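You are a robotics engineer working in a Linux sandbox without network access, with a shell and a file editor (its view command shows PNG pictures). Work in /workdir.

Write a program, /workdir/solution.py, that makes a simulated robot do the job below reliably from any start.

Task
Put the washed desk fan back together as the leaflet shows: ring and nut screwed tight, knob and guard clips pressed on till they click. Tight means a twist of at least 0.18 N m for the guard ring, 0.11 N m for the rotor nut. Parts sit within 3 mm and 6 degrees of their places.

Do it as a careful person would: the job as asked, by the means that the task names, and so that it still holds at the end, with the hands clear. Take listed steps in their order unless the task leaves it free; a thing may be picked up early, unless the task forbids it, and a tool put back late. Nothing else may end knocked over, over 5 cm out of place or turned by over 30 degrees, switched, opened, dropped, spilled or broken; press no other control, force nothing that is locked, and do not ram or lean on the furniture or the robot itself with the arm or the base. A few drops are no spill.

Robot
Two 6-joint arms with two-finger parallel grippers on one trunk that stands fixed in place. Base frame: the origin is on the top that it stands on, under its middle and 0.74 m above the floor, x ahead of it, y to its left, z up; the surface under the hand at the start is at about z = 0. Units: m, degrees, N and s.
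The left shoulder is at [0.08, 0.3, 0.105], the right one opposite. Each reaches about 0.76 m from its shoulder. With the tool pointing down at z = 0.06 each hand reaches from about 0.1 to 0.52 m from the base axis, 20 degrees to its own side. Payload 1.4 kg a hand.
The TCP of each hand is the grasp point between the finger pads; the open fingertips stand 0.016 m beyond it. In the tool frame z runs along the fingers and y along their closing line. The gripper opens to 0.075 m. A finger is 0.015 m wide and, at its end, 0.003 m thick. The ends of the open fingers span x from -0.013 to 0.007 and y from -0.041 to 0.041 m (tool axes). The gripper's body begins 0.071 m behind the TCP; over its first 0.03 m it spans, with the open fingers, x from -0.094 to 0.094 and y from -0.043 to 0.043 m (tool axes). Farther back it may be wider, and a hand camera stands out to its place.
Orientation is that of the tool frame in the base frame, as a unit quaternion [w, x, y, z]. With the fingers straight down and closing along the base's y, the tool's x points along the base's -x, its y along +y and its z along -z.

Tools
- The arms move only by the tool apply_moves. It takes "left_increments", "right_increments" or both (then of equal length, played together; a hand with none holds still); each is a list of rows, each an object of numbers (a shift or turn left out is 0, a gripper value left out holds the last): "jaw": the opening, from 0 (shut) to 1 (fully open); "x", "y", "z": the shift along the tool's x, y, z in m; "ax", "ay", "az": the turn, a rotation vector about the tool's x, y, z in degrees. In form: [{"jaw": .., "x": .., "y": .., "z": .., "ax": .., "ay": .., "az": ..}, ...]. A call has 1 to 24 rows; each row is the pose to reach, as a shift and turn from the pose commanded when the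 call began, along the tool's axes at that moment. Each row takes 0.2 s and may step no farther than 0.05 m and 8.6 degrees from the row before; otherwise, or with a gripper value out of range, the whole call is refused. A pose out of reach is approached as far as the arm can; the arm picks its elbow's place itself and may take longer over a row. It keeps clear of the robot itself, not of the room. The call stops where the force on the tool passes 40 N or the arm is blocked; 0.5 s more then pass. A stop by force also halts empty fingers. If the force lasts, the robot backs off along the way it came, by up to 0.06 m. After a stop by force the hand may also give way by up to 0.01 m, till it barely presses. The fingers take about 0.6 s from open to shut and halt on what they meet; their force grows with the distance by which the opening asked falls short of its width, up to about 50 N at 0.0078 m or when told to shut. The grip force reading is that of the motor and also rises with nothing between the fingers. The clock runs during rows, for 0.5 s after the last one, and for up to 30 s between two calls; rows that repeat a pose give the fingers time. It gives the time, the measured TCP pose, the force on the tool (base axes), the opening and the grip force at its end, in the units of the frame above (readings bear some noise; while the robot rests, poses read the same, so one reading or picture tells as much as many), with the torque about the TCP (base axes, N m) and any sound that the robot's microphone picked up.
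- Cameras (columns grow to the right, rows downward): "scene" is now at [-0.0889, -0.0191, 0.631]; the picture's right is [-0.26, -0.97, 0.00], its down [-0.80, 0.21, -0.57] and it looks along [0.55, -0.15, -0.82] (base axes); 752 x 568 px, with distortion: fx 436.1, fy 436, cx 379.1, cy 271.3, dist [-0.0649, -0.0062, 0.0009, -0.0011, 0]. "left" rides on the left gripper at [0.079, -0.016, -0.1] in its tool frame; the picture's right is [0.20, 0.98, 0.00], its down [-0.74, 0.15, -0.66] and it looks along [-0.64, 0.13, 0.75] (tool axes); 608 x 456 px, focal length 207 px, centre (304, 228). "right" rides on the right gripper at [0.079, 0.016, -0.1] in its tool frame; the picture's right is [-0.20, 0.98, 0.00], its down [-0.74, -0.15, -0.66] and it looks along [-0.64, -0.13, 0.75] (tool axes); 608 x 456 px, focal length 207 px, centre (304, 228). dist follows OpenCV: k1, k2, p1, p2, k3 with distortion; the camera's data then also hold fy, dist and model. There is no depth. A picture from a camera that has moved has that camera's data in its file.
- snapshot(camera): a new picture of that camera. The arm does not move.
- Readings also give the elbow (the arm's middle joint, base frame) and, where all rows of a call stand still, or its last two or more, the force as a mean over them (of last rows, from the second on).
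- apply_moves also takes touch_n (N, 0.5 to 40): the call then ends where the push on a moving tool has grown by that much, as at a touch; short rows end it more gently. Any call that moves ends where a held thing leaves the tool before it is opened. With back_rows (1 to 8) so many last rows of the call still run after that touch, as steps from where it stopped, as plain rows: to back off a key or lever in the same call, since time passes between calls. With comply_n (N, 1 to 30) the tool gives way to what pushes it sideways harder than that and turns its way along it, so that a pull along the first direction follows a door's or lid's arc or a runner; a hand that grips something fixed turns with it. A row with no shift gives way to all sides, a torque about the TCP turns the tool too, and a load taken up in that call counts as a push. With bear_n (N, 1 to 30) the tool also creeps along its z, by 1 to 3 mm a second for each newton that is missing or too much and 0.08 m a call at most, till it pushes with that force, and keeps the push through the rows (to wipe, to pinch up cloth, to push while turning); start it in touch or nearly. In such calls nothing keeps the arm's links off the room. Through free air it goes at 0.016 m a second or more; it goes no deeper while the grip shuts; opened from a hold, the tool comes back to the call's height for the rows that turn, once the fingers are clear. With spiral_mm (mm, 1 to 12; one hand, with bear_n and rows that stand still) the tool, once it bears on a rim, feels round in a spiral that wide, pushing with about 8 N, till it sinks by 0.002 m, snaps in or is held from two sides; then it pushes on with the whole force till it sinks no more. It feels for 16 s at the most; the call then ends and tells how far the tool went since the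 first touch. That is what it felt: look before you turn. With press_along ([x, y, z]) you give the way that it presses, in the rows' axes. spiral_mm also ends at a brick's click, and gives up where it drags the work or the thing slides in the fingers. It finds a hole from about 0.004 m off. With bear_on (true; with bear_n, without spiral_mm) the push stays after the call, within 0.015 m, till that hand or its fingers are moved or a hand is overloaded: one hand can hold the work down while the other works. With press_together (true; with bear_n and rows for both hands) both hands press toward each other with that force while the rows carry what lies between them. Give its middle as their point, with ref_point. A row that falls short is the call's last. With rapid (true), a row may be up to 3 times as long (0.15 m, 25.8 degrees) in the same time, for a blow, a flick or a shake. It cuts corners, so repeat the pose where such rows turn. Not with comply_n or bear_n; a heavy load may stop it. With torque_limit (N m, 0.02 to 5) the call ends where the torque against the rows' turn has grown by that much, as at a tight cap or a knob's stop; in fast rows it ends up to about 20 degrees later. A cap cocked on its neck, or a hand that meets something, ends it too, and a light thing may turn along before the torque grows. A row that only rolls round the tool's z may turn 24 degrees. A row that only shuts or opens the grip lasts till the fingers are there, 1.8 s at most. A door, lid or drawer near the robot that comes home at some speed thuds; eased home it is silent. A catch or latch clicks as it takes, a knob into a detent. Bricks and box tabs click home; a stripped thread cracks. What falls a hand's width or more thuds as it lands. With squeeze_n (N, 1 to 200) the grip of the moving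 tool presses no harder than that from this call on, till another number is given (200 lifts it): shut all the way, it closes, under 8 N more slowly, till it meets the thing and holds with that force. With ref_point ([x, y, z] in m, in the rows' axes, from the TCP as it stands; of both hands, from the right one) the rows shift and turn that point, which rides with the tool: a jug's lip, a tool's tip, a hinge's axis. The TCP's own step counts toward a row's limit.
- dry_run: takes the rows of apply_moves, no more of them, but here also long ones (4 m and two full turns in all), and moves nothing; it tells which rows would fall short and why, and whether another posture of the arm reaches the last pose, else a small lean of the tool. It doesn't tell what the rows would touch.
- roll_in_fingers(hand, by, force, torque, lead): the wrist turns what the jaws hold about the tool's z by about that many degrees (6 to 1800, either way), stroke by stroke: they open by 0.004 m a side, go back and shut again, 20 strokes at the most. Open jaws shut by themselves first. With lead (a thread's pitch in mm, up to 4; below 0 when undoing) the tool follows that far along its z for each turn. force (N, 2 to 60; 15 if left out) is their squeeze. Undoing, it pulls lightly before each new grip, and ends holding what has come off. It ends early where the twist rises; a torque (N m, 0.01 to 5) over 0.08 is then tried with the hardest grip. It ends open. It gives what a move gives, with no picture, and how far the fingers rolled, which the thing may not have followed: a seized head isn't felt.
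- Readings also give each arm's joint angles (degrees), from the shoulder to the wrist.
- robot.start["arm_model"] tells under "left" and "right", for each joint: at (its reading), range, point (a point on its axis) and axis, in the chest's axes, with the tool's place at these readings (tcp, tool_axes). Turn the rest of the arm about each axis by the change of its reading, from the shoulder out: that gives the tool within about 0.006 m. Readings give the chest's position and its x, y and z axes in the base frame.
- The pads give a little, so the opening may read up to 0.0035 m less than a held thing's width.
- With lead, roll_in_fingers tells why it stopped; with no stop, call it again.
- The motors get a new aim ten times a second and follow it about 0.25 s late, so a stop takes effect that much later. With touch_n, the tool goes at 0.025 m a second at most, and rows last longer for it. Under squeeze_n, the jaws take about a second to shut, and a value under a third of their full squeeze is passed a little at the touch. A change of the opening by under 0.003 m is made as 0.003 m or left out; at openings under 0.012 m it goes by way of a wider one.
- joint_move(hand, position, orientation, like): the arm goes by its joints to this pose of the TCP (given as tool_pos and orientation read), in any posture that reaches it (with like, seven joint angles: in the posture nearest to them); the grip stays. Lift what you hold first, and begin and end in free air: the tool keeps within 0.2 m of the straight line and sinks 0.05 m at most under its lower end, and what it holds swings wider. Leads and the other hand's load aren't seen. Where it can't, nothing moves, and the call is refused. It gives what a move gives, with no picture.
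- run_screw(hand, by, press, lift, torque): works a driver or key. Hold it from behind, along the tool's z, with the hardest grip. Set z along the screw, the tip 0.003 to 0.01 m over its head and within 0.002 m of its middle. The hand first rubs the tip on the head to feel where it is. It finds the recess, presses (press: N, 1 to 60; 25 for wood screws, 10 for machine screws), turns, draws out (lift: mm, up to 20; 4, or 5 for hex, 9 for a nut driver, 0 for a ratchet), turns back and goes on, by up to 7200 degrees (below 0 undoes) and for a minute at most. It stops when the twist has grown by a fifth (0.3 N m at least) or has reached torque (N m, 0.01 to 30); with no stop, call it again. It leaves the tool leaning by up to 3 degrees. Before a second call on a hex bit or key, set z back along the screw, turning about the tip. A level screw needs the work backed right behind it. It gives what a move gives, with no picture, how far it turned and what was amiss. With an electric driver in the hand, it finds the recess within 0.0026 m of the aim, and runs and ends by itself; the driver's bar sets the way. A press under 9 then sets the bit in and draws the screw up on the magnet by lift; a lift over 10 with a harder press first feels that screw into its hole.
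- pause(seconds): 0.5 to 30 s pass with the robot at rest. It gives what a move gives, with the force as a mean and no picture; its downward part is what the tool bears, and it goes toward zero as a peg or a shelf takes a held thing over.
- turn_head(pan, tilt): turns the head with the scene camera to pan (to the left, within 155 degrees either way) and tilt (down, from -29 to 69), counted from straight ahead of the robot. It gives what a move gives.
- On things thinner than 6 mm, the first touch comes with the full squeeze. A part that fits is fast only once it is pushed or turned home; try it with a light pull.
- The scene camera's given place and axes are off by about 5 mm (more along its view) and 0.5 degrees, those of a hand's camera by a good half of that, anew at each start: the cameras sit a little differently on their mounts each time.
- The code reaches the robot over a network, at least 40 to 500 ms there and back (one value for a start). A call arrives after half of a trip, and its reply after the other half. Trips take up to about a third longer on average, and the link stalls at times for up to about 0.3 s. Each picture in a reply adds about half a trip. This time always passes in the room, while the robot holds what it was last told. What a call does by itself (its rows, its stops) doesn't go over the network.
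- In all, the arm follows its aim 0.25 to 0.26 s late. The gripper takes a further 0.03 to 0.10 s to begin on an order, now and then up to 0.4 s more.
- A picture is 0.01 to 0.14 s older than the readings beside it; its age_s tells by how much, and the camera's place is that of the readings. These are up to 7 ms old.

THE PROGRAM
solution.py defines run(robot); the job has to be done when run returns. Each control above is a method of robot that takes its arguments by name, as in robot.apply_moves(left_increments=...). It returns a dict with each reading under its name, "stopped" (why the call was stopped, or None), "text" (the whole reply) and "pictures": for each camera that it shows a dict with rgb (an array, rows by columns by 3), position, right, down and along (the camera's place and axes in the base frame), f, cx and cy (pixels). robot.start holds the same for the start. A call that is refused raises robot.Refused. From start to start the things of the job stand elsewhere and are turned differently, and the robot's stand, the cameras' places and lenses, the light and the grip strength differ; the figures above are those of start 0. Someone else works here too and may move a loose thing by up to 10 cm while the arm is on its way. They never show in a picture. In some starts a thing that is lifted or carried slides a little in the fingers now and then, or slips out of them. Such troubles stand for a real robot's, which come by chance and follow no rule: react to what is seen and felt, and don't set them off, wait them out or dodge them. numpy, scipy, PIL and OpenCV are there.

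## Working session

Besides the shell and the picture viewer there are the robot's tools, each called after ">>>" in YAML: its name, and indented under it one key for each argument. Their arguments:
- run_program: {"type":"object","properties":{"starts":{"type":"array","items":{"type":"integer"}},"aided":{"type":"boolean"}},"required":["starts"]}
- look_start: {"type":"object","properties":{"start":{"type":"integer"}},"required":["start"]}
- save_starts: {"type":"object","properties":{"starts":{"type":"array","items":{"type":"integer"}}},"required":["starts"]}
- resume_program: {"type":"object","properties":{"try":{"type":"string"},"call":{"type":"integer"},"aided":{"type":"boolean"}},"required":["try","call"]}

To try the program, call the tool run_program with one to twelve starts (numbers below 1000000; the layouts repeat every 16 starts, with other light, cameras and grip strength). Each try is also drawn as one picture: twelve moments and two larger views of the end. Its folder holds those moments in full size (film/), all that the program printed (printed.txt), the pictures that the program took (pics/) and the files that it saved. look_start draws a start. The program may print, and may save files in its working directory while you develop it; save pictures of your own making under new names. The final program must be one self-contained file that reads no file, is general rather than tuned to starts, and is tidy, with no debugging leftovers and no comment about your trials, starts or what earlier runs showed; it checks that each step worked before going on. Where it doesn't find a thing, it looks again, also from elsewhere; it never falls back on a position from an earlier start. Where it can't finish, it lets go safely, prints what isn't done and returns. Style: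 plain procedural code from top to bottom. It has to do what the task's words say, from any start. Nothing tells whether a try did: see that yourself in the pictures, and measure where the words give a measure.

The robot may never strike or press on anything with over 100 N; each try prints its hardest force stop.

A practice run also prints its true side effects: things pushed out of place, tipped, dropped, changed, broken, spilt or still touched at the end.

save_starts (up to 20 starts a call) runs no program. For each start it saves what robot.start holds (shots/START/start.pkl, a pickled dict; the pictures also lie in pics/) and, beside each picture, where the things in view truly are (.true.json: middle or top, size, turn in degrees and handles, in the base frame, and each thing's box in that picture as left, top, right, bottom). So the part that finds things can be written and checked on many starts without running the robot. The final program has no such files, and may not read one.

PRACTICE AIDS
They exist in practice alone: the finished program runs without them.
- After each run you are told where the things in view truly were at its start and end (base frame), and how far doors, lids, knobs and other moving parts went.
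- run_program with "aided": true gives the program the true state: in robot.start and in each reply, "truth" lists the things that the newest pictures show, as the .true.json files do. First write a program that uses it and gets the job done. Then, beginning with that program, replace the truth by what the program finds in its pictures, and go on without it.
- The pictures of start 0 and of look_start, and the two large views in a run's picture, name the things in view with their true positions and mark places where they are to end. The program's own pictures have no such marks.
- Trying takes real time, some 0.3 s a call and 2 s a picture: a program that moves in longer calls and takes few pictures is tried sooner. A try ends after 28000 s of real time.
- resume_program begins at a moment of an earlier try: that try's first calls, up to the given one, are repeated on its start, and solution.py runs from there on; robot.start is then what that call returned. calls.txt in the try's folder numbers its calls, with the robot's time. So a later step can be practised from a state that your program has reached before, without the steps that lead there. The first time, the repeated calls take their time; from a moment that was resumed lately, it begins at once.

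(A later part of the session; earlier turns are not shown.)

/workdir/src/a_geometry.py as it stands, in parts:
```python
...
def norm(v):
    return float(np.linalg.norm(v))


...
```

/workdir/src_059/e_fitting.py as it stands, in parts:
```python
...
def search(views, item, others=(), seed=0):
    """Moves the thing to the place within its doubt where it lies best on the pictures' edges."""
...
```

View /workdir/v/a.png

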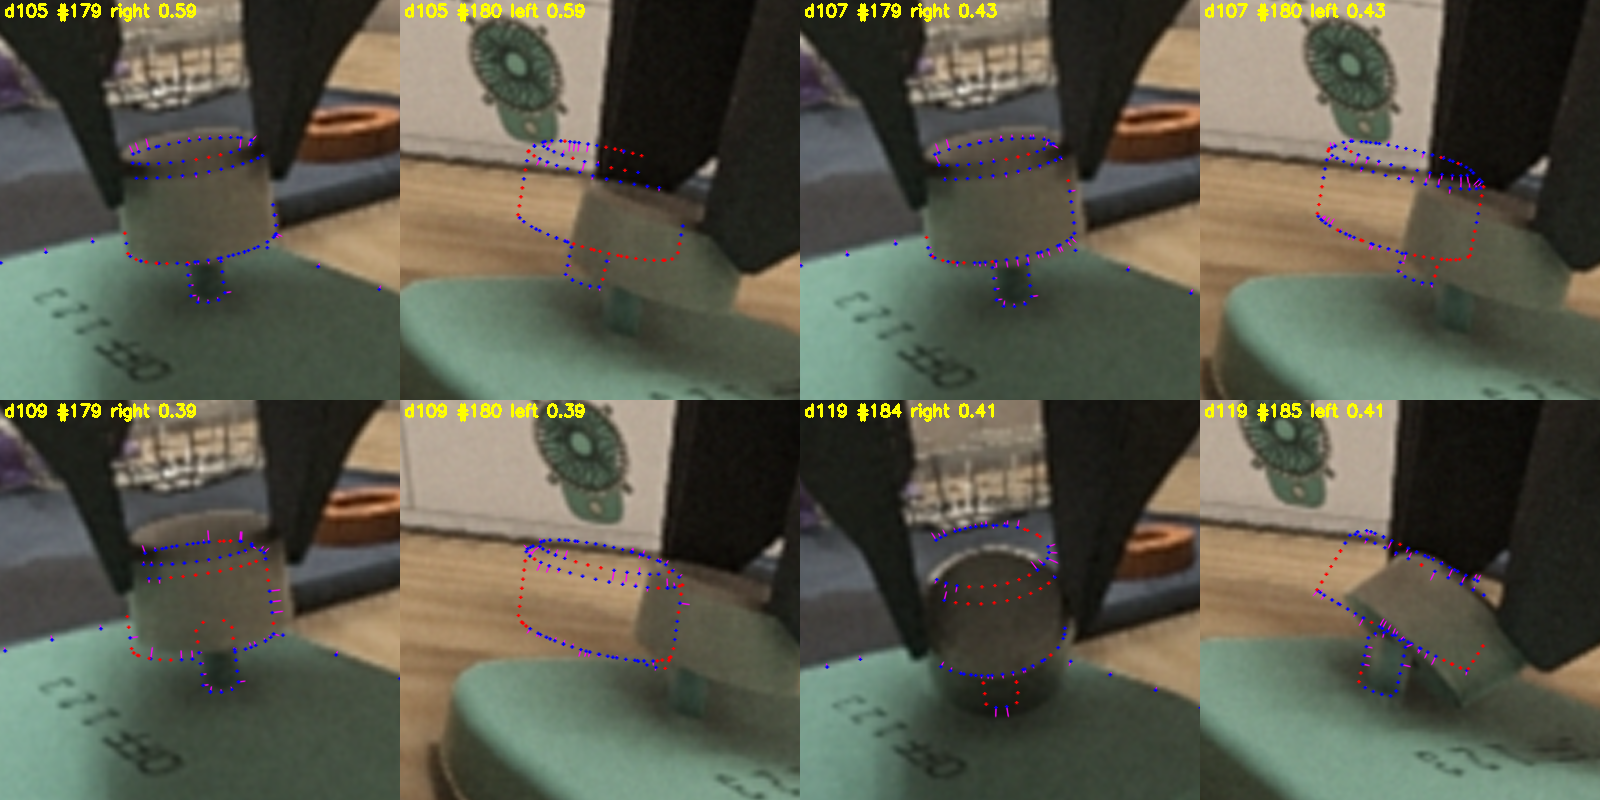

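```bash
cd /workdir && cat dev/hooks.py | head -150; cat dev/clipstat.py; cat dev/sabotage.py
```

```text
def true_rel(item, rel):
    T = TRUTH.get('now', []); B = [t for t in T if t['name'] == 'desk fan body']; P = [t for t in T if NAMES.get(t['name']) == item['kind']]
    if not B or not P: return ''
    p = min(P, key=lambda t: norm(np.array(t['centre']) - middle_of(item))); b = true_pose(B[0])
    e = apply(rel, UP * height_of(item) / 2) - apply(inv(b), p['centre'])
    return 'ERR %.1f %.1f %.1f tilt %s' % (*e * 1e3, p.get('tilt'))
def _shot(v, name): v['i'] = ncall(); SHOTS[ncall()] = slim(v)
hook('look', after=_shot)
hook('fit', after=lambda vs, views, things, others=(), **k: DRAWN.append(([slim(v) for v in vs], [slim_thing(t) for t in things], [slim_thing(t) for t in others])))
hook('need', before=lambda c, t: c or log('TROUBLE', t))
def _traced(step):
    def f(*a):
        try: return step(*a)
        except RuntimeError: raise
        except Exception: log('BUG', traceback.format_exc()); raise
    f.__name__ = step.__name__; return f
_attempt = attempt
def attempt(step, *a):
    log('=====', step.__name__, *a); 'kind' in (part('body') or {}) and checkpoint(str(a))
    return _attempt(_traced(step), *a)
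survey = _traced(survey); empty_hands = _traced(empty_hands)
hook('calibrate', after=lambda n, v: log('calibrate', n.astype(int)))
hook('level_stand', after=lambda r, v: log('stand', ps(STAND['pose'])))
hook('find_parts', after=lambda r, *a: log('found', ' '.join('%s %.2f (%.0f %.0f)' % (t['kind'], t.get('merit', 0), *t['pose'][:2, 3] * 1e3) for t in WORLD), 'back %.2f' % FLOOR['back'], {h: round(v, 2) for h, v in FLOOR['side'].items()}))
_ex = lambda hand, item: log('examine', hand, item['kind'], ps(item['pose']), 'f%.2f' % item['fits'], truly(item['kind'], item['pose']), dn())
hook('examine', after=_ex, fail=lambda item: _ex('-', item))
hook('fit_fan', after=lambda r, *a: _M[0] and part('body')['fits'] or log('fan', ps(part('body')['pose']), 'f%.2f l%.2f' % (part('body')['fits'], part('body')['lugs']), dn()))
hook('work_spot', after=lambda r, f: log('spot', ps(r)))
def _ch(r, hand, item, goals, lift, force=0):
    if r[1] is None: return log('choose', hand, item['kind'], 'none')
    T, G = item['pose'] @ r[1], r[2] @ r[1]
    log('choose', hand, item['kind'], 'merit %.2f tilt %.0f aside %.0f %.0f' % (r[0], math.acos(-T[2, 2]) / DEG, wrap(heading_of(T) - bearing(hand, T[:3, 3])) / DEG, wrap(heading_of(G) - bearing(hand, G[:3, 3])) / DEG), 'pinch', apply(r[1], PINCH) * 1e3)
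hook('choose', after=_ch)
hook('take', after=lambda r, hand, item, grip: log('take', hand, item['kind'], 'f%.2f gap %.1f' % (item['fits'], finger_gap(hand) * 1e3), 'grip err', gap(inv(grip), item['grip'])[:3] * 1e3, dn()),
     fail=lambda hand, item, grip: log('take failed f%.2f gap %.1f' % (item['fits'], finger_gap(hand) * 1e3), dn()))
_G = [None]
def _sl(hand, rel=None):
    item = ARM[hand]['load']; g = gap(_G[0], item['grip']); fan = part('body')
    log('  load', item['kind'], 'f%.2f' % item['fits'], 'dgrip', np.round(np.r_[g[:3] * 1e3, g[3:] / DEG], 1), *(['rel', ps(rel), 'w%.2f fan f%.2f l%.2f' % (item['last'], fan['fits'], fan['lugs']), true_rel(item, rel)] if rel is not None else []), dn())
_M = [False]
def _bm(hand, *a): _M[0] = True; _G[0] = ARM[hand]['load']['grip'].copy()
def _am(r, hand, *a): _M[0] = False; _sl(hand, r)
hook('measure', before=_bm, after=_am, fail=lambda hand, *a: _am(None, hand))
hook('see_load', before=lambda hand, *a: _M[0] or _G.__setitem__(0, ARM[hand]['load']['grip'].copy()), after=lambda r, hand, v: _M[0] or _sl(hand), fail=lambda hand, v: _M[0] or _sl(hand))
hook('watch', after=lambda r, hand, s: log('watch', hand, r, 'dist %.0f' % (1e3 * norm(apply(tool_now(hand), ARM[hand]['camera'][:3, 3]) - s.mean(0)))))
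hook('travel', after=lambda r, hand, q: r or log('no travel', hand, None if q is None else ps(true_tool(hand, q))))
hook('line_up', before=lambda hand, eyes, place, across: log('line_up', ps(place)))
hook('dip', after=lambda r, hand, p, d: log('  dip %.1f' % (d * 1e3), r, NOW['reply'][hand + '_ft_force']))
hook('press', after=lambda r, hand, p, a, b: log('  press', a, b, r, NOW['reply'][hand + '_ft_force'], 'z %.1f' % (tool_now(hand)[2, 3] * 1e3)))
def _in(r, views, item):
    t = DRAWN[-1][1][0]
    log('inspect', r, item['kind'], ps(inv(part('body')['pose']) @ t['pose']), 'f%.2f l%.2f' % (t['fits'], t.get('lugs', 0)), truly(item['kind'], t['pose']), truly('body', t['pose']), dn())
hook('sits', after=_in)
hook('find_stray', after=lambda r, item: log('stray', bool(r), item['kind'], ps(inv(part('body')['pose']) @ item['pose']), 'f%.2f l%.2f' % (item['fits'], item['lugs']), dn()))
hook('widest_stroke', after=lambda r, hand, item: log('stroke', hand, np.degrees(r[1:])))
hook('twist', after=lambda r, hand: _TW.append('%.0f:%.2f' % (heading_of(tool_now(hand)) / DEG, r)))
_TW = []
def _sj(r, hand, opening):
    if _TW: log('  twists', ' '.join(dict.fromkeys(_TW)), 'turned', [round(t['turned'] / DEG) for t in FITTED if 'turned' in t]); _TW.clear()
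hook('set_jaw', after=_sj)
hook('turn_over', before=lambda hand, item: log('turn_over', hand, ps(item['pose'])))
hook('hand_across', before=lambda hand, item, *a: log('hand_across', hand, ps(item['pose'])))
hook('put_down', before=lambda hand, tools: log('put_down', hand, len(tools), ps(tools[0] @ ARM[hand]['load']['grip'])))
hook('map_rims', after=lambda r, v, item: len(FLOOR['rims']) and log('  rim at %.0f' % (1e3 * np.linalg.norm(FLOOR['rims'][:, :2] - item['pose'][:2, 3], axis=1).min())))
_Z = [0]
def _hf(r, hand): log('  holds_fast', r, 'risen max', _Z[0])
hook('holds_fast', after=_hf)
hook('balance_colours', after=lambda r, v: log('gains', GAINS))
hook('slanting_grip', after=lambda r, hand, item: log('slant', hand, '%.1f' % (r[0] * 1e3), *([] if r[1] is None else ['roll %.0f tilt %.0f aside %.0f' % (math.asin(r[1][2, 1]) / DEG, tilt_of(r[1]) / DEG, wrap(math.atan2(-r[1][1, 0], -r[1][0, 0]) - bearing(hand, r[1][:3, 3])) / DEG)])))
hook('fish_out', before=lambda item: log('fish_out', ps(item['pose']), truly(item['kind'], item['pose'])))
_st = lambda views, item: len(views) == 1 and log('study', ps(item['pose']), 'f%.2f' % item['fits'], truly(item['kind'], item['pose']), dn())
hook('study', after=lambda r, views, item: _st(views, item), fail=_st)
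hook('shut_on', before=lambda hand, item, grip: abs(tool_now(hand)[2, 1]) > 0.1 and log('  shut', 'miss', gap(item['pose'] @ grip, tool_now(hand))[:3] * 1e3, 'force', NOW['reply'][hand + '_ft_force']),
     after=lambda r, hand, item, grip: abs(tool_now(hand)[2, 1]) > 0.1 and log('  gap %.1f' % (finger_gap(hand) * 1e3)))
import glob, re, sys
rows=[]
for f in sorted(glob.glob('/workdir/runs/0[56]*/log.txt')):
    L=open(f).read().split('\n')
    for i,l in enumerate(L):
        if re.search(r'press 3 6', l):
            j=i
            while j>0 and ' load ' not in L[j] and ' take ' not in L[j]: j-=1
            m=re.search(r'load (\w+) .*rel \((\S+) (\S+) (\S+) \| (\S+) (\S+) (\S+)\)(.*)', L[j])
            if not m: continue
            k=i; last=None; snap=False
            while k<len(L) and ('press' in L[k] or '>>' in L[k]):
                if 'snap' in L[k] or 'click' in L[k]: snap=True
                mm=re.search(r'press (\d+) (\d+)', L[k])
                if mm and int(mm[2])>int(mm[1]): last=int(mm[2])
                k+=1
            t=re.search(r'tilt (\d+)', m[8])
            rows.append((m[1], (float(m[5])**2+float(m[6])**2)**.5, float(m[4]), last, snap, f.split('/')[-2], t[1] if t else '-'))
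import numpy as np
for kind in ('clip','knob'):
    R=[r for r in rows if r[0]==kind]
    print(kind, len(R))
    for lo,hi in ((0,1.5),(1.5,2.5),(2.5,3.5),(3.5,4.5),(4.5,6),(6,30)):
        S=[r for r in R if lo<=r[1]<hi]
        if S: print('  lean',lo,hi,'n',len(S),'no click',sum(not r[4] for r in S),'force median',np.median([r[3] for r in S]),'max',max(r[3] for r in S))
    for r in R:
        if not r[4] or r[3]>=30: print('    ',r)
# presses are given up and parts are left in cramped places on purpose, so that the recoveries are exercised
import devlib as D, numpy as np, math
DONE = set()
def install(presses=True, deposits=('clip', 'nut', 'knob')):
    real_press, real_fetch = D.press_home, D.fetch
    def press_home(hand, again):
        key = 'press', len(D.FITTED)
        if presses and key not in DONE and not D.clicked() and len(D.FITTED) % 2 == 0:
            DONE.add(key); D.need(False, 'given up on purpose')
        return real_press(hand, again)
    def fetch(kind, goals, lift, force):
        hand, goal = real_fetch(kind, goals, lift, force)
        key = 'fetch', len(D.FITTED)
        if kind not in deposits or key in DONE: return hand, goal
        DONE.add(key); item = D.ARM[hand]['load']; fan = D.part('body')['pose'][:3, 3]; home = item['pose']
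        rng = np.random.default_rng(int(D.NOW['reply']['clock'] * 10)); D.park(D.other_hand(hand)); D.FLOOR['rims'] = np.zeros((0, 4))
        for k in range(14):
            a = rng.uniform(-math.pi, math.pi)
            if kind == 'knob' or kind == 'clip' and rng.random() < 0.3:
                a *= 0.3; p = np.array([0.08, rng.choice([-0.3, 0.3])]) + rng.uniform(0.072, 0.088) * np.array([math.cos(a), math.sin(a)])
            else: p = fan[:2] + rng.uniform(0.096, 0.12) * np.array([math.cos(a), math.sin(a)])
            item['pose'] = D.upright((*p, D.floor_height(p)))
            merit, tool = D._slanting(hand, item)
            if merit > 0.001 and D.travel(hand, D.motor_angles(hand, D.backed(tool, 0.1))):
                D.log('DEPOSIT', kind, hand, p * 1e3, 'r %.0f' % (D.norm(p - fan[:2]) * 1e3))
                D.glide(hand, D.backed(tool, 0.003)); D.set_jaw(hand, D.opening_for(item)); D.ARM[hand]['load'] = None
                D.glide(hand, D.backed(tool, 0.1)); D.need(False, 'left in a cramped place on purpose')
        item['pose'] = home
        return hand, goal
    D._slanting = D.slanting_grip; D.press_home, D.fetch = press_home, fetch
```

```bash
cd /workdir && cat src/e_fitting.py
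```

```text
# ----------------------------------------------------------------- fitting
# A thing is a dict with its kind, its pose and its doubt: how far that pose may be off, along
# and about the base axes or those of its frame. Fitting moves things till their outlines lie on
# the pictures' edges.

RIGID, STEADY, LOOSE = (1e-6, 1e-6), (0.4 * MM, 0.08 * DEG), (4 * MM, 1 * DEG)    # how far a view may sway


def thing(kind, place, across=3 * MM, up=1.5 * MM, lean=0.3 * DEG, turn=2 * DEG):
    doubt = np.array([across, across, up, lean, lean, turn])
    return dict(kind=kind, shape=SHAPES[kind], pose=place, doubt=doubt, fits=0., lugs=0.)


def colour_share(rgb, colour):
    """From 0 to 1, how much these pixels look like the colour. Green is told in a way that warm shade does not change."""
    r, g, b = np.moveaxis(np.log(np.asarray(rgb, np.float32) + 6), -1, 0)
    if colour == 'green':
        value = (g - r + 0.68 * (g - b) - 0.17) / 0.1
    elif colour == 'orange':
        value = (r - g - 0.42) / 0.2
    else:
        value = np.minimum((r - g + 0.04) / 0.06, (0.33 - r + g) / 0.1)
    return np.clip(value + 0.5, 0, 1)


def blockers(view, things):
    """The solids that may hide something in this view, each with its pose."""
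    found = [(t['pose'], s) for t in things for s in t['shape']['solids']]
    for hand, (q, slack, opening) in view['arms'].items():
        if (hand, 'solids') not in view:
            view[hand, 'solids'] = gripper_solids(opening)
        own = view['pose'] @ inv(ARM[hand]['camera'] @ ARM[hand]['mount'])
        tool = own if hand == view['name'] else true_tool(hand, q, slack)
        found += [(tool, s) for s in view[hand, 'solids']]
    return found


def unhidden(eye, points, solids, own):
    """Whether each point is seen from the eye. Own names the solid whose outline it is part of."""
    seen = np.ones(len(points), bool)
    length = np.linalg.norm(points - eye, axis=1)
    ways = (points - eye) / length[:, None]
    for place, s in solids:
        centre = apply(place, s['centre']) - eye
        near = np.flatnonzero(seen & (centre @ centre - (ways @ centre) ** 2 < s['radius'] ** 2) & (own != id(s)))
        normals = s['planes'][:, :3] @ place[:3, :3].T
        rate = ways[near] @ normals.T
        cross = -(normals @ (eye - place[:3, 3]) + s['planes'][:, 3]) / np.where(np.abs(rate) < 1e-9, 1e-9, rate)
        enter, leave = np.where(rate < 0, cross, 0).max(1), np.where(rate < 0, 9, cross).min(1)
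        seen[near] = np.minimum(leave, length[near]) - enter < np.where(leave > length[near] - MM, 1.2 * MM, 0.)
    return seen


def outline_of(view, place, s, spacing):
    """Points and tangents round a solid's silhouette."""
    local = apply(inv(view['pose']) @ place, s['points'])
    if local[:, 2].min() < 0.005:
        return np.zeros((0, 2, 3))
    flat = local[:, :2] / local[:, 2:] * view['f']
    order = cv2.convexHull(flat.astype(np.float32), returnPoints=False).ravel()
    order = np.append(order, order[0])
    way = np.append(0, np.cumsum(np.linalg.norm(np.diff(flat[order], axis=0), axis=1) + 1e-9))
    stops = np.linspace(0, way[-1], int(np.clip(way[-1] / spacing, 12, 240)), endpoint=False)
    k = np.searchsorted(way, stops, 'right') - 1
    a, b = s['points'][order[k]], s['points'][order[k + 1]]
    points = a + (b - a) * ((stops - way[k]) / np.diff(way)[k])[:, None]
    return np.stack([points, (b - a) / np.linalg.norm(b - a, axis=1)[:, None]], 1)


def traces(view, item, solids, spacing=2.5):
    """The visible points of a thing's outlines, edges and wires, with their normals in the picture."""
    form, place, eye = item['shape'], item['pose'], view['pose'][:3, 3]
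    to_eye = apply(inv(place), eye) - form['edges'][:, 0]
    facing = np.einsum('nkj,nj->nk', form['edges'][:, 2:], to_eye / np.linalg.norm(to_eye, axis=1)[:, None]).max(1) > 0.05
    groups = [('edge', 0, form['edges'][facing, :2]), ('wire', 0, form['wires'])]
    groups += [(s['colour'], id(s), outline_of(view, place, s, spacing)) for s in form['solids'] if s['colour']]
    rows = np.vstack([g[2] for g in groups])
    sort, own = (np.repeat([g[k] for g in groups], [len(g[2]) for g in groups]) for k in (0, 1))
    points = apply(place, rows[:, 0])
    pixels = project(view, points)
    along = project(view, points + 1e-4 * rows[:, 1] @ place[:3, :3].T) - pixels
    along /= np.linalg.norm(along, axis=1)[:, None] + 1e-12
    depth = apply(inv(view['pose']), points)[:, 2]
    keep = inside(view, pixels, 3) & (depth > 0.02)
    keep[keep] = unhidden(eye, points[keep], solids, own[keep])
    last = len(keep) - 1 - np.unique(np.round(pixels[::-1] / 1.5) @ [1, 4096], return_index=True)[1]
    keep &= np.isin(np.arange(len(keep)), last) | (own != 0)
    return dict(local=rows[keep, 0], points=points[keep], pixels=pixels[keep], sort=sort[keep], own=own[keep],
                normals=along[keep, ::-1] * [1, -1], scale=view['f'][0] / depth[keep])


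def find_edges(view, trace, span):
    """For each traced point: how far along its normal the picture's edge lies, and how clear it is."""
    if 'smooth' not in view:
        view['smooth'] = cv2.GaussianBlur(view['rgb'].astype(np.float32), (0, 0), 0.6)
    steps = np.arange(-span - 4, span + 4.1, 0.5)
    line = trace['pixels'][:, None] + steps[:, None] * trace['normals'][:, None]
    sideways = trace['normals'][:, None, ::-1] * [1, -1]
    profile = sum(sample(view['smooth'], line + k * sideways) for k in (-1, 0, 1)) / 3
    shifted = lambda k: profile[:, 8 + k:len(steps) - 8 + k]
    level = np.sqrt(shifted(0).mean(2) + 25)
    strength = np.linalg.norm(shifted(1) - shifted(-1), axis=2) / level
    for colour in ('green', 'orange', 'cream'):
        rows = trace['sort'] == colour
        within, beyond = colour_share(shifted(-4)[rows], colour), colour_share(shifted(4)[rows], colour)
        strength[rows] *= (0.15 + 0.85 * within) * (1 - 0.4 * beyond * (colour != 'cream'))
    for k, rows in ((3, trace['scale'] < 1000), (5, trace['scale'] >= 1000)):
        rows = rows & (trace['sort'] == 'wire')
        ridge = (2 * shifted(0) - shifted(k) - shifted(-k))[rows].mean(2)
        strength[rows] = np.maximum(ridge - 0.3 * np.abs(shifted(k) - shifted(-k))[rows].mean(2), 0) / level[rows]
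    steps, before, here, after = steps[9:-9], strength[:, :-2], strength[:, 1:-1], strength[:, 2:]
    merit = np.sqrt(here) * ((here >= before) & (here > after)) * np.exp(-0.5 * (steps / (0.6 * span)) ** 2)
    rows, best = np.arange(len(merit)), merit.argmax(1)
    before, here, after = before[rows, best], here[rows, best], after[rows, best]
    offset = steps[best] + np.clip(0.25 * (after - before) / np.maximum(2 * here - before - after, 1e-6), -0.25, 0.25)
    return offset, np.clip((here - 0.25) / 0.9, 0, 1) * (merit[rows, best] > 0)


def right_colour(views, item, others):
    """How much of a small part's face has its colour in these views."""
    s = item['shape']['solids'][0]
    points, shares = apply(item['pose'], s['centre'] + 0.7 * (s['points'] - s['centre'])), [[1.]]
    for view in views:
        pixels = project(view, points)
        seen = inside(view, pixels) & unhidden(view['pose'][:3, 3], points, blockers(view, others), np.zeros(len(points)))
        shares.append(colour_share(sample(view['rgb'], pixels[None])[0], s['colour'])[seen])
    return np.concatenate(shares).mean()


def leeway(item):
    """The steps that the doubt stands for, as columns; the last one is a spin about the thing's own axis."""
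    frame = item.get('frame', pose(item['pose'][:3, 3]))
    lever = np.block([[np.eye(3), skew(frame[:3, 3] - item['pose'][:3, 3])], [np.zeros((3, 3)), np.eye(3)]])
    spin = np.append(np.zeros(3), item.get('spin', 0.) * item['pose'][:3, 2])
    return np.c_[lever @ np.kron(np.eye(2), frame[:3, :3]) * item['doubt'], spin]


def fit(views, things, others=(), spans=(3, 2.2, 1.5, 1, 0.7), sways=None):
    """Refines the things' poses, and a little the views'. Each thing is told how well it fits: in all, at its lugs
    and in the last view.

    Bright things look a little larger than they are, so in each view each outline may swell or shrink."""
    views = [dict(view, doubt=np.repeat(sway, 3)) for view, sway in zip(views, sways or [STEADY] * len(views))]
    movers = list(things) + views
    first = [m['pose'] for m in movers]
    swell = np.zeros(len(things) * len(views))
    prior = block_diag(*[np.linalg.inv(s @ s.T) for s in map(leeway, movers)], np.eye(len(swell)) / 0.4 ** 2)
    for span in spans:
        rows, misses, weights, notes = [np.zeros((0, len(prior)))], [[]], [[]], [np.zeros((0, 3))]
        for v, view in enumerate(views):
            solids = blockers(view, list(things) + list(others))
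            for k, item in enumerate(things):
                trace = traces(view, item, solids)
                points = trace['points']
                if len(points) < 4:
                    continue
                pixels = round(np.clip(span * MM * np.median(trace['scale']), 2 + (span > 2), 12))
                offset, clarity = find_edges(view, trace, pixels)
                slope = np.stack([((project(view, points + e) - trace['pixels']) * trace['normals']).sum(1)
                                  for e in 1e-5 * np.eye(3)], 1) / 1e-5
                j = np.zeros((len(points), len(prior)))
                for m, sign in ((k, 1), (len(things) + v, -1)):
                    j[:, 6 * m:6 * m + 6] = sign * np.c_[slope, np.cross(points - movers[m]['pose'][:3, 3], slope)]
                outer = j[:, 6 * len(movers) + v * len(things) + k] = trace['own'] != 0
                rows, misses = rows + [j / pixels], misses + [(offset - outer * swell[v * len(things) + k]) / pixels]
                weights.append(clarity)
                notes.append(np.c_[np.tile([k, v], (len(points), 1)), np.linalg.norm(trace['local'][:, :2], axis=1)])
        j, miss, clarity, note = (np.concatenate(a) for a in (rows, misses, weights, notes))
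        drift = np.concatenate([gap(a, m['pose']) for a, m in zip(first, movers)] + [swell])
        step = np.zeros(len(prior))
        for width in (0.6, 0.4, 0.3, 0.3):
            weight = 5 * clarity / (1 + ((miss - j @ step) / width) ** 2) ** 2
            step = np.linalg.solve(j.T * weight @ j + prior, j.T * weight @ miss - prior @ drift)
        for k, mover in enumerate(movers):
            mover['pose'] = nudged(mover['pose'], step[6 * k:6 * k + 6])
        swell += step[6 * len(movers):]
    hit = (np.abs(miss - j @ step) < 0.4) * np.minimum(1, 3 * clarity)
    share = lambda chosen, usual=0.: (hit[chosen].sum() + usual * max(0, 20 - chosen.sum())) / max(20, chosen.sum())
    owner, seer, radius = note.T
    for k, item in enumerate(things):
        item.update(fits=share(owner == k), lugs=share((owner == k) & (radius > 0.094), 0.35),
                    last=share((owner == k) & (seer == len(views) - 1), 0.35))
        if not item['shape']['folds']:
            item['fits'] *= min(1., 0.15 + 1.6 * right_colour(views, item, [t for t in (*things, *others) if t is not item]))
    return views


def edge_field(view, blur):
    """Per pixel, how surely an edge runs there and which way: the structure tensor, normalised."""
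    if ('field', blur) not in view:
        image = np.sqrt(cv2.GaussianBlur(view['rgb'].astype(np.float32), (0, 0), 0.7) + 15)
        gx, gy = (cv2.Sobel(image, cv2.CV_32F, *d) / 8 for d in ((1, 0), (0, 1)))
        parts = np.stack([(gx * gx - gy * gy).sum(2), 2 * (gx * gy).sum(2), (gx * gx + gy * gy).sum(2)], 2)
        parts = parts[..., :2] / (parts[..., 2:] + 0.3 ** 2)
        view['field', blur] = cv2.GaussianBlur(parts, (0, 0), blur)
    return view['field', blur]


def scores(view, item, steps, blur, others=()):
    """How well the thing's traces lie on edges of the picture after each of these steps."""
    trace = traces(view, item, blockers(view, [item, *others]))
    pick = np.unique(np.linspace(0, len(trace['points']) - 1, 300).astype(int))[:len(trace['points'])]
    if len(pick) < 8:
        return np.zeros(len(steps))
    arms, (nx, ny) = trace['points'][pick] - item['pose'][:3, 3], trace['normals'][pick].T
    pixels = project(view, trace['points'][pick] + steps[:, None, :3] + np.cross(steps[:, None, 3:], arms))
    field = sample(edge_field(view, blur), pixels) * inside(view, pixels)[..., None]
    return (field[..., 0] * (nx * nx - ny * ny) + field[..., 1] * 2 * nx * ny).mean(1)


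def search(views, item, others=(), seed=0):
    """Moves the thing to the place within its doubt where it lies best on the pictures' edges."""
    draws = np.random.default_rng(seed).standard_normal((1200, 7)).clip(-2.2, 2.2) @ leeway(item).T
    draws[0] = 0
    for size, blur, count in ((1., 3., 1200), (0.4, 1.5, 600), (0.15, 1., 600)):
        merit = sum(scores(view, item, draws[:count] * size, blur, others) for view in views)
        item['pose'] = nudged(item['pose'], size * draws[merit.argmax()])
    return item
```

```bash
cd /workdir && cat > dev/wstat.py <<'EOF'
import glob, re, numpy as np, collections
R = collections.defaultdict(list); last = []
for f in sorted(glob.glob('/workdir/runs/0[456]*/log.txt')):
    run = f.split('/')[-2]
    if int(run[:3]) < 45: continue
    L = open(f).read().split('\n'); seat = None
    for i, l in enumerate(L):
        m = re.search(r'line_up \((\S+) (\S+) (\S+) ', l)
        if m: seat = np.array([float(m[1]), float(m[2])])
        m = re.search(r'load (knob|clip|nut|ring|rotor|rear guard|front guard) f(\S+) dgrip \[(.*?)\] rel \((\S+) (\S+) (\S+) \| (\S+) (\S+) (\S+)\) w(\S+) fan f(\S+) l(\S+)(.*)', l)
        if not m: continue
        e = re.search(r'ERR (\S+) (\S+) (\S+) tilt (\S+)', m[13])
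        row = dict(run=run, f=float(m[2]), w=float(m[10]), xy=np.array([float(m[4]), float(m[5])]), z=float(m[6]), lean=np.hypot(float(m[7]), float(m[8])), err=e and np.array([float(e[k]) for k in (1, 2, 3)]), off=np.linalg.norm(np.array([float(m[4]), float(m[5])]) - seat) if seat is not None else -1)
        R[m[1]].append(row)
        nxt = [x for x in L[i + 1:i + 3]]
        if m[1] in ('knob', 'clip') and any('press 3 6' in x or 'press 3 0' in x for x in nxt[:1] + nxt[1:2] * ('>>' in nxt[0])): last.append((m[1], row))
for k, rows in R.items():
    w = np.array([r['w'] for r in rows]); f = np.array([r['f'] for r in rows])
    print(k, len(rows), 'w<.45: %.1f%%' % (100 * (w < .45).mean()), 'f<.45: %.1f%%' % (100 * (f < .45).mean()), 'w med %.2f f med %.2f' % (np.median(w), np.median(f)))
for k in ('knob', 'clip'):
    rows = [r for kk, r in last if kk == k]
    print(k, 'before pressing home', len(rows))
    for key in ('f', 'w', 'z', 'off', 'lean'): print('   ', key, np.round(np.percentile([r[key] for r in rows], [0, 2, 10, 50, 90, 98, 100]), 2))
c = collections.Counter(r['run'] for r in R['knob'] if r['w'] < .45); print(c)
EOF
python3 dev/wstat.py
```

```text
knob 327 w<.45: 11.6% f<.45: 0.3% w med 0.72 f med 0.83
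rear guard 460 w<.45: 27.4% f<.45: 2.8% w med 0.50 f med 0.60
ring 296 w<.45: 3.7% f<.45: 0.3% w med 0.75 f med 0.80
rotor 192 w<.45: 0.0% f<.45: 0.0% w med 0.64 f med 0.64
nut 234 w<.45: 0.0% f<.45: 0.0% w med 0.89 f med 0.89
front guard 180 w<.45: 12.2% f<.45: 3.3% w med 0.65 f med 0.64
clip 942 w<.45: 5.3% f<.45: 1.1% w med 0.80 f med 0.83
knob before pressing home 52
    f [0.62 0.64 0.72 0.82 0.89 0.94 0.95]
    w [0.29 0.36 0.44 0.68 0.84 0.92 0.92]
    z [19.8  20.81 21.51 23.75 28.15 29.2  29.5 ]
    off [0.   0.2  0.32 0.82 2.09 3.89 7.7 ]
    lean [0.1  0.32 0.61 1.42 3.06 4.17 7.08]
clip before pressing home 200
    f [0.25 0.5  0.63 0.79 0.88 0.92 1.  ]
    w [0.15 0.33 0.46 0.7  0.89 0.97 1.  ]
    z [155.3 156.3 156.9 158.6 164.2 164.7 164.9]
    off [ 0.1   0.14  0.36  0.92  2.    4.19 10.88]
    lean [ 0.28  0.63  1.41  3.08  6.26 11.56 17.25]
Counter({'049_start186': 14, '064_start290': 4, '047_start160': 2, '048_start169': 2, '048_start171': 2, '053_start227': 2, '058_start287': 2, '045_start156': 1, '047_start161': 1, '047_start172': 1, '049_start180': 1, '049_start187': 1, '053_start234': 1, '053_start239': 1, '058_start265': 1, '058_start283': 1, '059_start290': 1})
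```

```bash
cd /workdir && cat src/c_cameras.py | sed -n 1,110p; grep -n "def hook" -A25 dev/devlib.py
```

```text
# ----------------------------------------------------------------- cameras

def tinted(rgb, gains):
    return np.uint8(np.minimum(rgb * np.float32(gains) + 0.5, 255))


def make_view(name, picture):
    view = dict(name=name, rgb=tinted(picture['rgb'], GAINS[name]), given=given_pose(picture),
                f=np.array([picture['f'], picture.get('fy', picture['f'])]),
                centre=np.array([picture['cx'], picture['cy']]), dist=np.array(picture.get('dist', np.zeros(5))),
                arms={h: (ARM[h]['q'].copy(), ARM[h]['slack'].copy(), NOW['reply'][h + '_finger_gap']) for h in HANDS})
    view['pose'] = modelled_pose(view)
    return view


def look(name):
    return make_view(name, call('snapshot', camera=name)['pictures'][name])


def modelled_pose(view):
    """Where the camera truly was, by the calibration."""
    name = view['name']
    if name == 'scene':
        return STAND['pose'] @ view['given'] @ STAND['head']
    q, slack, _ = view['arms'][name]
    return true_tool(name, q, slack) @ ARM[name]['camera'] @ ARM[name]['mount']


def to_pixels(view, local):
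    """Pixels of points given in the camera's frame."""
    xy = local[..., :2] / np.maximum(local[..., 2:], 1e-3)
    if view['name'] == 'scene':
        k1, k2, p1, p2, k3 = view['dist']
        x, y = xy[..., 0], xy[..., 1]
        r2 = np.minimum(x * x + y * y, 2.)
        scale = 1 + r2 * (k1 + r2 * (k2 + r2 * k3))
        xy = np.stack([x * scale + 2 * p1 * x * y + p2 * (r2 + 2 * x * x),
                       y * scale + p1 * (r2 + 2 * y * y) + 2 * p2 * x * y], -1)
    return xy * view['f'] + view['centre'] - 0.5


def project(view, points):
    return to_pixels(view, apply(inv(view['pose']), points))


def sample(image, pixels):
    pixels = np.asarray(pixels, np.float32)
    return cv2.remap(image, pixels[..., 0], pixels[..., 1], cv2.INTER_LINEAR, borderMode=cv2.BORDER_REPLICATE)


def inside(view, pixels, border=2):
    height, width = view['rgb'].shape[:2]
    return np.all((pixels > border) & (pixels < np.array([width, height]) - 1 - border), -1)


# ------------------------------------------------------------- calibration
# Marks on the room, seen from several postures, give the joint offsets and the camera mounts.

def find_marks(view):
    """Finds features in the picture as turned to face straight ahead, where they look alike from all postures.
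    It goes tile by tile, to spare memory."""
    facing = orthonormal([[0, -1, 0], [-0.34, 0, -0.94], [0.94, 0, -0.34]])
    focal, centre = (420., [500, 60]) if view['name'] == 'scene' else (300., [560, 330])
    turn = view['pose'][:3, :3].T @ facing
    grey = cv2.cvtColor(view['rgb'], cv2.COLOR_RGB2GRAY)
    free = np.ones_like(grey)
    if view['name'] != 'scene':
        free[175:] = cv2.erode(np.uint8(cv2.blur(grey, (7, 7)) > 0.5 * np.median(grey)), np.ones((13, 13)))[175:]
        free[275:, 125:485] = 0
    sift, found, border = cv2.SIFT_create(contrastThreshold=0.025, enable_precise_upscale=True), [], 48
    tile = np.stack(np.meshgrid(np.arange(-border, 384. + border), np.arange(-border, 400. + border)), -1)
    for corner in [(x, y) for x in (-16, 368, 752) for y in (0, 400)]:
        rays = lambda spots: (spots + corner - centre) / focal @ turn[:, :2].T + turn[:, 2]
        local = rays(tile)
        pixels = to_pixels(view, local).astype(np.float32)
        mask = np.uint8(inside(view, pixels, 4) & (local[..., 2] > 0.3 * np.linalg.norm(local, axis=-1))) * sample(free, pixels)
        mask = np.pad(mask[border:-border, border:-border], border)
        points, looks = sift.detectAndCompute(cv2.remap(grey, pixels[..., 0], pixels[..., 1], cv2.INTER_CUBIC), mask)
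        found += [(k.response, rays(np.array(k.pt) - border), looks[i]) for i, k in enumerate(points)]
    found = sorted(found, key=lambda mark: -mark[0])[:1500]
    view.update(marks=np.array([ray[:2] / ray[2] for _, ray, _ in found]).reshape(-1, 2),
                looks=np.array([looks for _, _, looks in found]), matches={})


def match_marks(a, b):
    if min(len(a['marks']), len(b['marks'])) < 20:
        return np.zeros((0, 2), int)
    pairs = np.array([(m.queryIdx, m.trainIdx) for m, n in cv2.BFMatcher().knnMatch(a['looks'], b['looks'], k=2)
                      if m.distance < 0.72 * n.distance], int).reshape(-1, 2)
    if len(pairs) < 15:
        return pairs[:0]
    _, fits = cv2.findEssentialMat(a['marks'][pairs[:, 0]], b['marks'][pairs[:, 1]], np.eye(3), cv2.RANSAC, 0.999, 0.005)
    return pairs[fits.ravel() > 0] if fits is not None and fits.sum() >= 15 else pairs[:0]


def mark_tracks(views):
    """For each sighting of a mark that three or more views share: the view, the mark and where it was seen."""
    first = np.cumsum([0] + [len(v['marks']) for v in views])
    links = []
    for i, a in enumerate(views):
        nearest = sorted(range(i), key=lambda k: norm(gap(a['pose'], views[k]['pose']) * ([1] * 3 + [0.1] * 3)))
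        for k in nearest[:6] + nearest[6::3]:
            if k not in a['matches']:
                a['matches'][k] = match_marks(a, views[k])
        links += [pairs + [first[i], first[k]] for k, pairs in a['matches'].items()]
    links = np.vstack(links)
    _, mark = connected_components(sparse.coo_matrix((np.ones(len(links)), links.T), (first[-1],) * 2), directed=False)
    seer = np.repeat(np.arange(len(views)), np.diff(first))
36:def hook(name, before=None, after=None, fail=None):
37-    f = globals()[name]
38-    def g(*a, **k):
39-        if before: before(*a, **k)
40-        try: r = f(*a, **k)
41-        except RuntimeError:
42-            if fail: fail(*a, **k)
43-            raise
44-        if after: after(r, *a, **k)
45-        return r
46-    globals()[name] = g
47-def slim(v): return {k: x for k, x in v.items() if isinstance(k, str) and k not in ('smooth', 'marks', 'looks', 'matches', 'maps', 'rgb')}
48-def slim_thing(t): return {k: t[k] for k in ('kind', 'shape', 'pose', 'fits', 'lugs') if k in t}
49-def checkpoint(name):
50-    pickle.dump((ARM, STAND, WORLD, FITTED, FLOOR, {k: v for k, v in dict(NOW, gains=GAINS).items() if k not in ('robot', 'reply')}, ncall()), open('ck_%d.pkl' % ncall(), 'wb'))
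51-    log('CK', name, 'cpu %.0f' % time.process_time())
52-def load_state(path):
53-    a, s, w, fi, fl, n, c = pickle.load(open(path, 'rb'))
54-    [x.setdefault('barred', []) for x in a.values()]
55-    ARM.update(a); STAND.update(s); WORLD[:] = w; FITTED[:] = fi; FLOOR.update(fl); GAINS.update(n.pop('gains', {})); NOW.update(n); NOW.setdefault('tried', []); CALLS[0] = c
56-    for t in WORLD + FITTED: t['shape'] = SHAPES[t['kind']]
57-    if part('body') is not None: part('body')['shape'] = fan_shape()
58-def restore(robot, run, c):
59-    load_state(glob.glob(f'/workdir/runs/{run}*/ck_{c}.pkl')[0])
60-    NOW['robot'] = robot; NOW['reply'] = robot.start; NOW.setdefault('stray', None)
61-def save():
```

```bash
cd /workdir && cat dev/t_meas.py; sed -n 1,35p dev/devlib.py; sed -n 61,120p dev/devlib.py
```

```text
# replays the measure sequences of logged aided runs with the present code, against the truth:  t_meas.py kinds RUN[:takecall]...
import sys,re,os; sys.path.insert(0,'/workdir/dev')
import devlib
from devlib import *
import see, mont
def sequences(run):
    f=see.folder(run); ck=None; out=[]; cur=None
    for l in open(f+'/log.txt'):
        if not l.startswith('['): continue
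        c=int(l[1:l.index(' ')])
        if ' CK ' in l: ck=c; cur=None
        m=re.search(r'\] take (left|right) (.*?) f.* d(\d+)',l)
        if m: cur=dict(run=run,ck=ck,hand=m[1],kind=m[2],call=c,d=int(m[3]),loads=[]); out.append(cur)
        m=re.search(r'load .*? f([\d.]+) dgrip \[(.*?)\].* d(\d+)',l)
        if m and cur:
            e=re.search(r'rel \((.*?) \| (.*?)\) w([\d.]+) .*ERR (\S+) (\S+) (\S+) tilt (\S+)',l); truth=None
            if e:
                p=np.array(e[1].split(),float); a=np.radians(np.array(e[2].split(),float)); h=SHAPES[cur['kind']]['posts'][:,3].max()*500
                err=np.array([e[4],e[5],e[6]],float); truth=(p+h*np.array([a[1],-a[0],1])-err,err,float(e[7]),float(e[3]))
            cur['loads'].append((c,int(m[3]),truth))
        if 'TROUBLE' in l and 'fan is not' not in l: cur=None
    return [s for s in out if len(s['loads'])>1]
def set_arms(v):
    NOW['reply']={'clock':0}
    for h,(q,s,g) in v['arms'].items(): ARM[h].update(q=q,slack=s); NOW['reply'][h+'_finger_gap']=g
def replay(s,S,D,R,draw=None):
    load_state(see.folder(s['run'])+'/ck_%d.pkl'%s['ck']); hand=s['hand']; fan=part('body'); NOW['stray']=None
    ims=[]; res=[]
    p=D[s['d']][1][0]['pose']
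    item=min((t for t in WORLD if t['kind']==s['kind']),key=lambda t:norm(t['pose'][:2,3]-p[:2,3])); item['pose']=p
    for c,n,r in R:
        if s['call']-8<=c<=s['call'] and hand+'_tool_pos' in r: take_readings(r)
    item['grip']=inv(tool_now(hand))@p
    if not GRIPS[s['kind']][0]:
        axis=item['grip'][:3,2]; item['grip'][:3,:3]=rot(np.cross(axis,axis*[1,0,1]))@item['grip'][:3,:3]; item['grip'][1,3]-=apply(item['grip'],UP*height_of(item)/2)[1]
    ARM[hand]['load']=item; fan['pose']=upright(fan['pose'][:3,3]*[1,1,0],yaw_of(fan['pose']))
    for n,(c,d,truth) in enumerate(s['loads']):
        views=[see.with_rgb(s['run'],S[i]) for i in ((c-1,c) if c-1 in S else (c,))]; set_arms(views[0])
        it=iter(views); devlib.look=lambda name: next(it)
        try:
            if len(views)==1: devlib.see_load(hand,views[0]); r=None
            else: r=devlib.measure(hand,[hand,'x'])
        except RuntimeError as e: res.append((c,'lost: %s'%e)); continue
        if r is not None and truth is not None:
            res.append((c,apply(r,UP*height_of(item)/2)*1e3-truth[0],lean_of(item['pose'])/DEG-truth[2],item['fits'],item['last'],fan['fits'],fan['lugs'],truth))
        if draw is not None:
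            ims+=[mont.lab(see.overlay(v,[item,fan] if r is not None else [item],[],draw,zoom=not os.environ.get('WIDE')),'%d %.2f'%(c,item['fits'])) for v in devlib.LAST[0]]
    return res,ims
devlib.LAST=[None]; _fits=[]
devlib.hook('fit',after=lambda vs,views,things,*a,**k:_fits.append((vs,things)))
def _after(r,hand,*a,**k):
    item=ARM[hand]['load']; devlib.LAST[0]=next(vs for vs,t in _fits[::-1] if t[0]['pose'] is item['pose']); _fits.clear()
devlib.hook('note_grip',after=_after)
if __name__=='__main__':
    kinds=sys.argv[1].split(','); draw=int(os.environ.get('DRAW',0)) or None; allims=[]
    for run in sys.argv[2:]:
        run,*only=run.split(':'); S,D,R=see.load(run)
        for s in sequences(run):
            if s['kind'].split()[0] not in kinds or only and str(s['call']) not in only: continue
            t0=time.time(); res,ims=replay(s,S,D,R,draw); allims+=ims[:int(os.environ.get('N',12))]
            ok=[r for r in res if len(r)>2]
            if not ok: print(run,s['call'],res); continue
            E=np.array([r[1] for r in ok]); O=np.array([r[7][1] for r in ok]); n=np.linalg.norm(E,axis=1)
            print('%s %4d %-5s n%2d lost %d | err mean %4.1f %4.1f %4.1f max %.1f sd %.1f tilt %2.0f (old max %.1f sd %.1f) | f %.2f w %.2f/%.2f (old %.2f) fan %.2f l %.2f | %.1fs'%(run,s['call'],s['kind'][:5],len(ok),len(res)-len(ok),*E.mean(0),n.max(),norm(E.std(0)),max(abs(r[2]) for r in ok),np.linalg.norm(O,axis=1).max(),norm(O.std(0)),min(r[3] for r in ok),min(r[4] for r in ok),np.median([r[4] for r in ok]),np.median([r[7][3] for r in ok]),min(r[5] for r in ok),min(r[6] for r in ok),(time.time()-t0)/len(res)),flush=True)
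            if os.environ.get('V'):
                for r in res: print('   ',r[0],*([r[1].round(1),'tilt %.0f f %.2f w %.2f fan %.2f l %.2f'%r[2:7]] if len(r)>2 else r[1:]))
    if draw: mont.mont(allims,int(os.environ.get('COLS',8)),'a')
# development glue: loads src/*.py into one namespace and logs what it does
import glob, pickle, time, os, sys, traceback
_SRC = os.environ.get('FAN_SRC', '/workdir/src')
for _f in sorted(glob.glob(_SRC + '/*.py')):
    exec(compile(open(_f).read(), _f, 'exec'), globals())
np.set_printoptions(precision=2, suppress=True, linewidth=200)
CALLS = [0]; DRAWN = []; SHOTS = {}; TRUTH = {}; OUT = [None]; REPLIES = []
NAMES = {'desk fan body': 'body', 'rear guard': 'rear guard', 'fan rotor': 'rotor', 'front guard': 'front guard', 'speed knob': 'knob', 'guard ring': 'ring', 'rotor nut': 'nut', 'guard clip': 'clip'}
def ncall(): return CALLS[0]
def log(*a):
    if OUT[0]: print('[%d %.0f]' % (ncall(), NOW['reply']['clock'] if 'reply' in NOW else 0), *a, file=OUT[0], flush=True)
def ps(t): return '(%.1f %.1f %.1f | %.1f %.1f %.1f)' % (*t[:3, 3] * 1000, math.asin(np.clip(-t[1, 2], -1, 1)) / DEG, math.asin(np.clip(t[0, 2], -1, 1)) / DEG, yaw_of(t) / DEG) + (' INV' if t[2, 2] < -0.5 else '')
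def true_pose(t):
    y = t['yaw'] * DEG; p = np.array(t['centre']); p[2] = t['foot_top_z'][0]
    if t['name'] == 'desk fan body': y -= math.pi / 2; p[:2] -= 0.034 * np.array([math.cos(y), math.sin(y)])
    return upright(p, y)
def truly(kind, near):
    T = [t for t in TRUTH.get('now', []) if NAMES.get(t['name']) == kind]
    if not T: return ''
    t = min(T, key=lambda t: norm(np.array(t['centre']) - near[:3, 3])); p = true_pose(t)
    return 'T(%.0f %.0f %.0f | tilt %s yaw %.0f)' % (*p[:3, 3] * 1e3, t.get('tilt'), yaw_of(p) / DEG)
class Logged:
    def __init__(s, robot): s._r = robot; s.start = robot.start; s.Refused = robot.Refused
    def __getattr__(s, n):
        def f(**kw):
            try: r = getattr(s._r, n)(**kw)
            except s.Refused as e:
                CALLS[0] += 1; log('REFUSED', n, e); raise
            CALLS[0] += 1
            if 'truth' in r and r.get('pictures'): TRUTH['now'] = r['truth']
            REPLIES.append((CALLS[0], n, {k: v for k, v in r.items() if k not in ('pictures', 'truth', 'text')}))
            odd = [l for l in r['text'].split('\n') if any(k in l.lower() for k in ('heard', 'stopped', 'reach', 'leant', 'left the', 'blocked', 'slid', 'slip'))]
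            if odd or r['stopped']: log('  >>', n, r['stopped'], '|'.join(odd)[:300])
            return r
        return f
def save():
    pickle.dump((ARM, STAND, SHOTS, DRAWN, REPLIES), open('shots.pkl', 'wb'))
def dn(): return 'd%d' % (len(DRAWN) - 1)
def instrument():
    exec(open('/workdir/dev/hooks.py').read(), globals())
def dev(robot, body=None):
    OUT[0] = open('log.txt', 'w'); instrument()
    try: (body or _run)(Logged(robot))
    except BaseException:
        log(traceback.format_exc()); print(traceback.format_exc()[-700:])
    finally: save()
_run = run
def rest_of(robot, run, c, first):
    restore(robot, run, c)
    for t in WORLD: t.setdefault('lugs', 1.)
    steps = list(STEPS)[first:]
    while steps and attempt(*steps[0]): steps.pop(0)
    attempt(empty_hands); print('left', len(steps))
```

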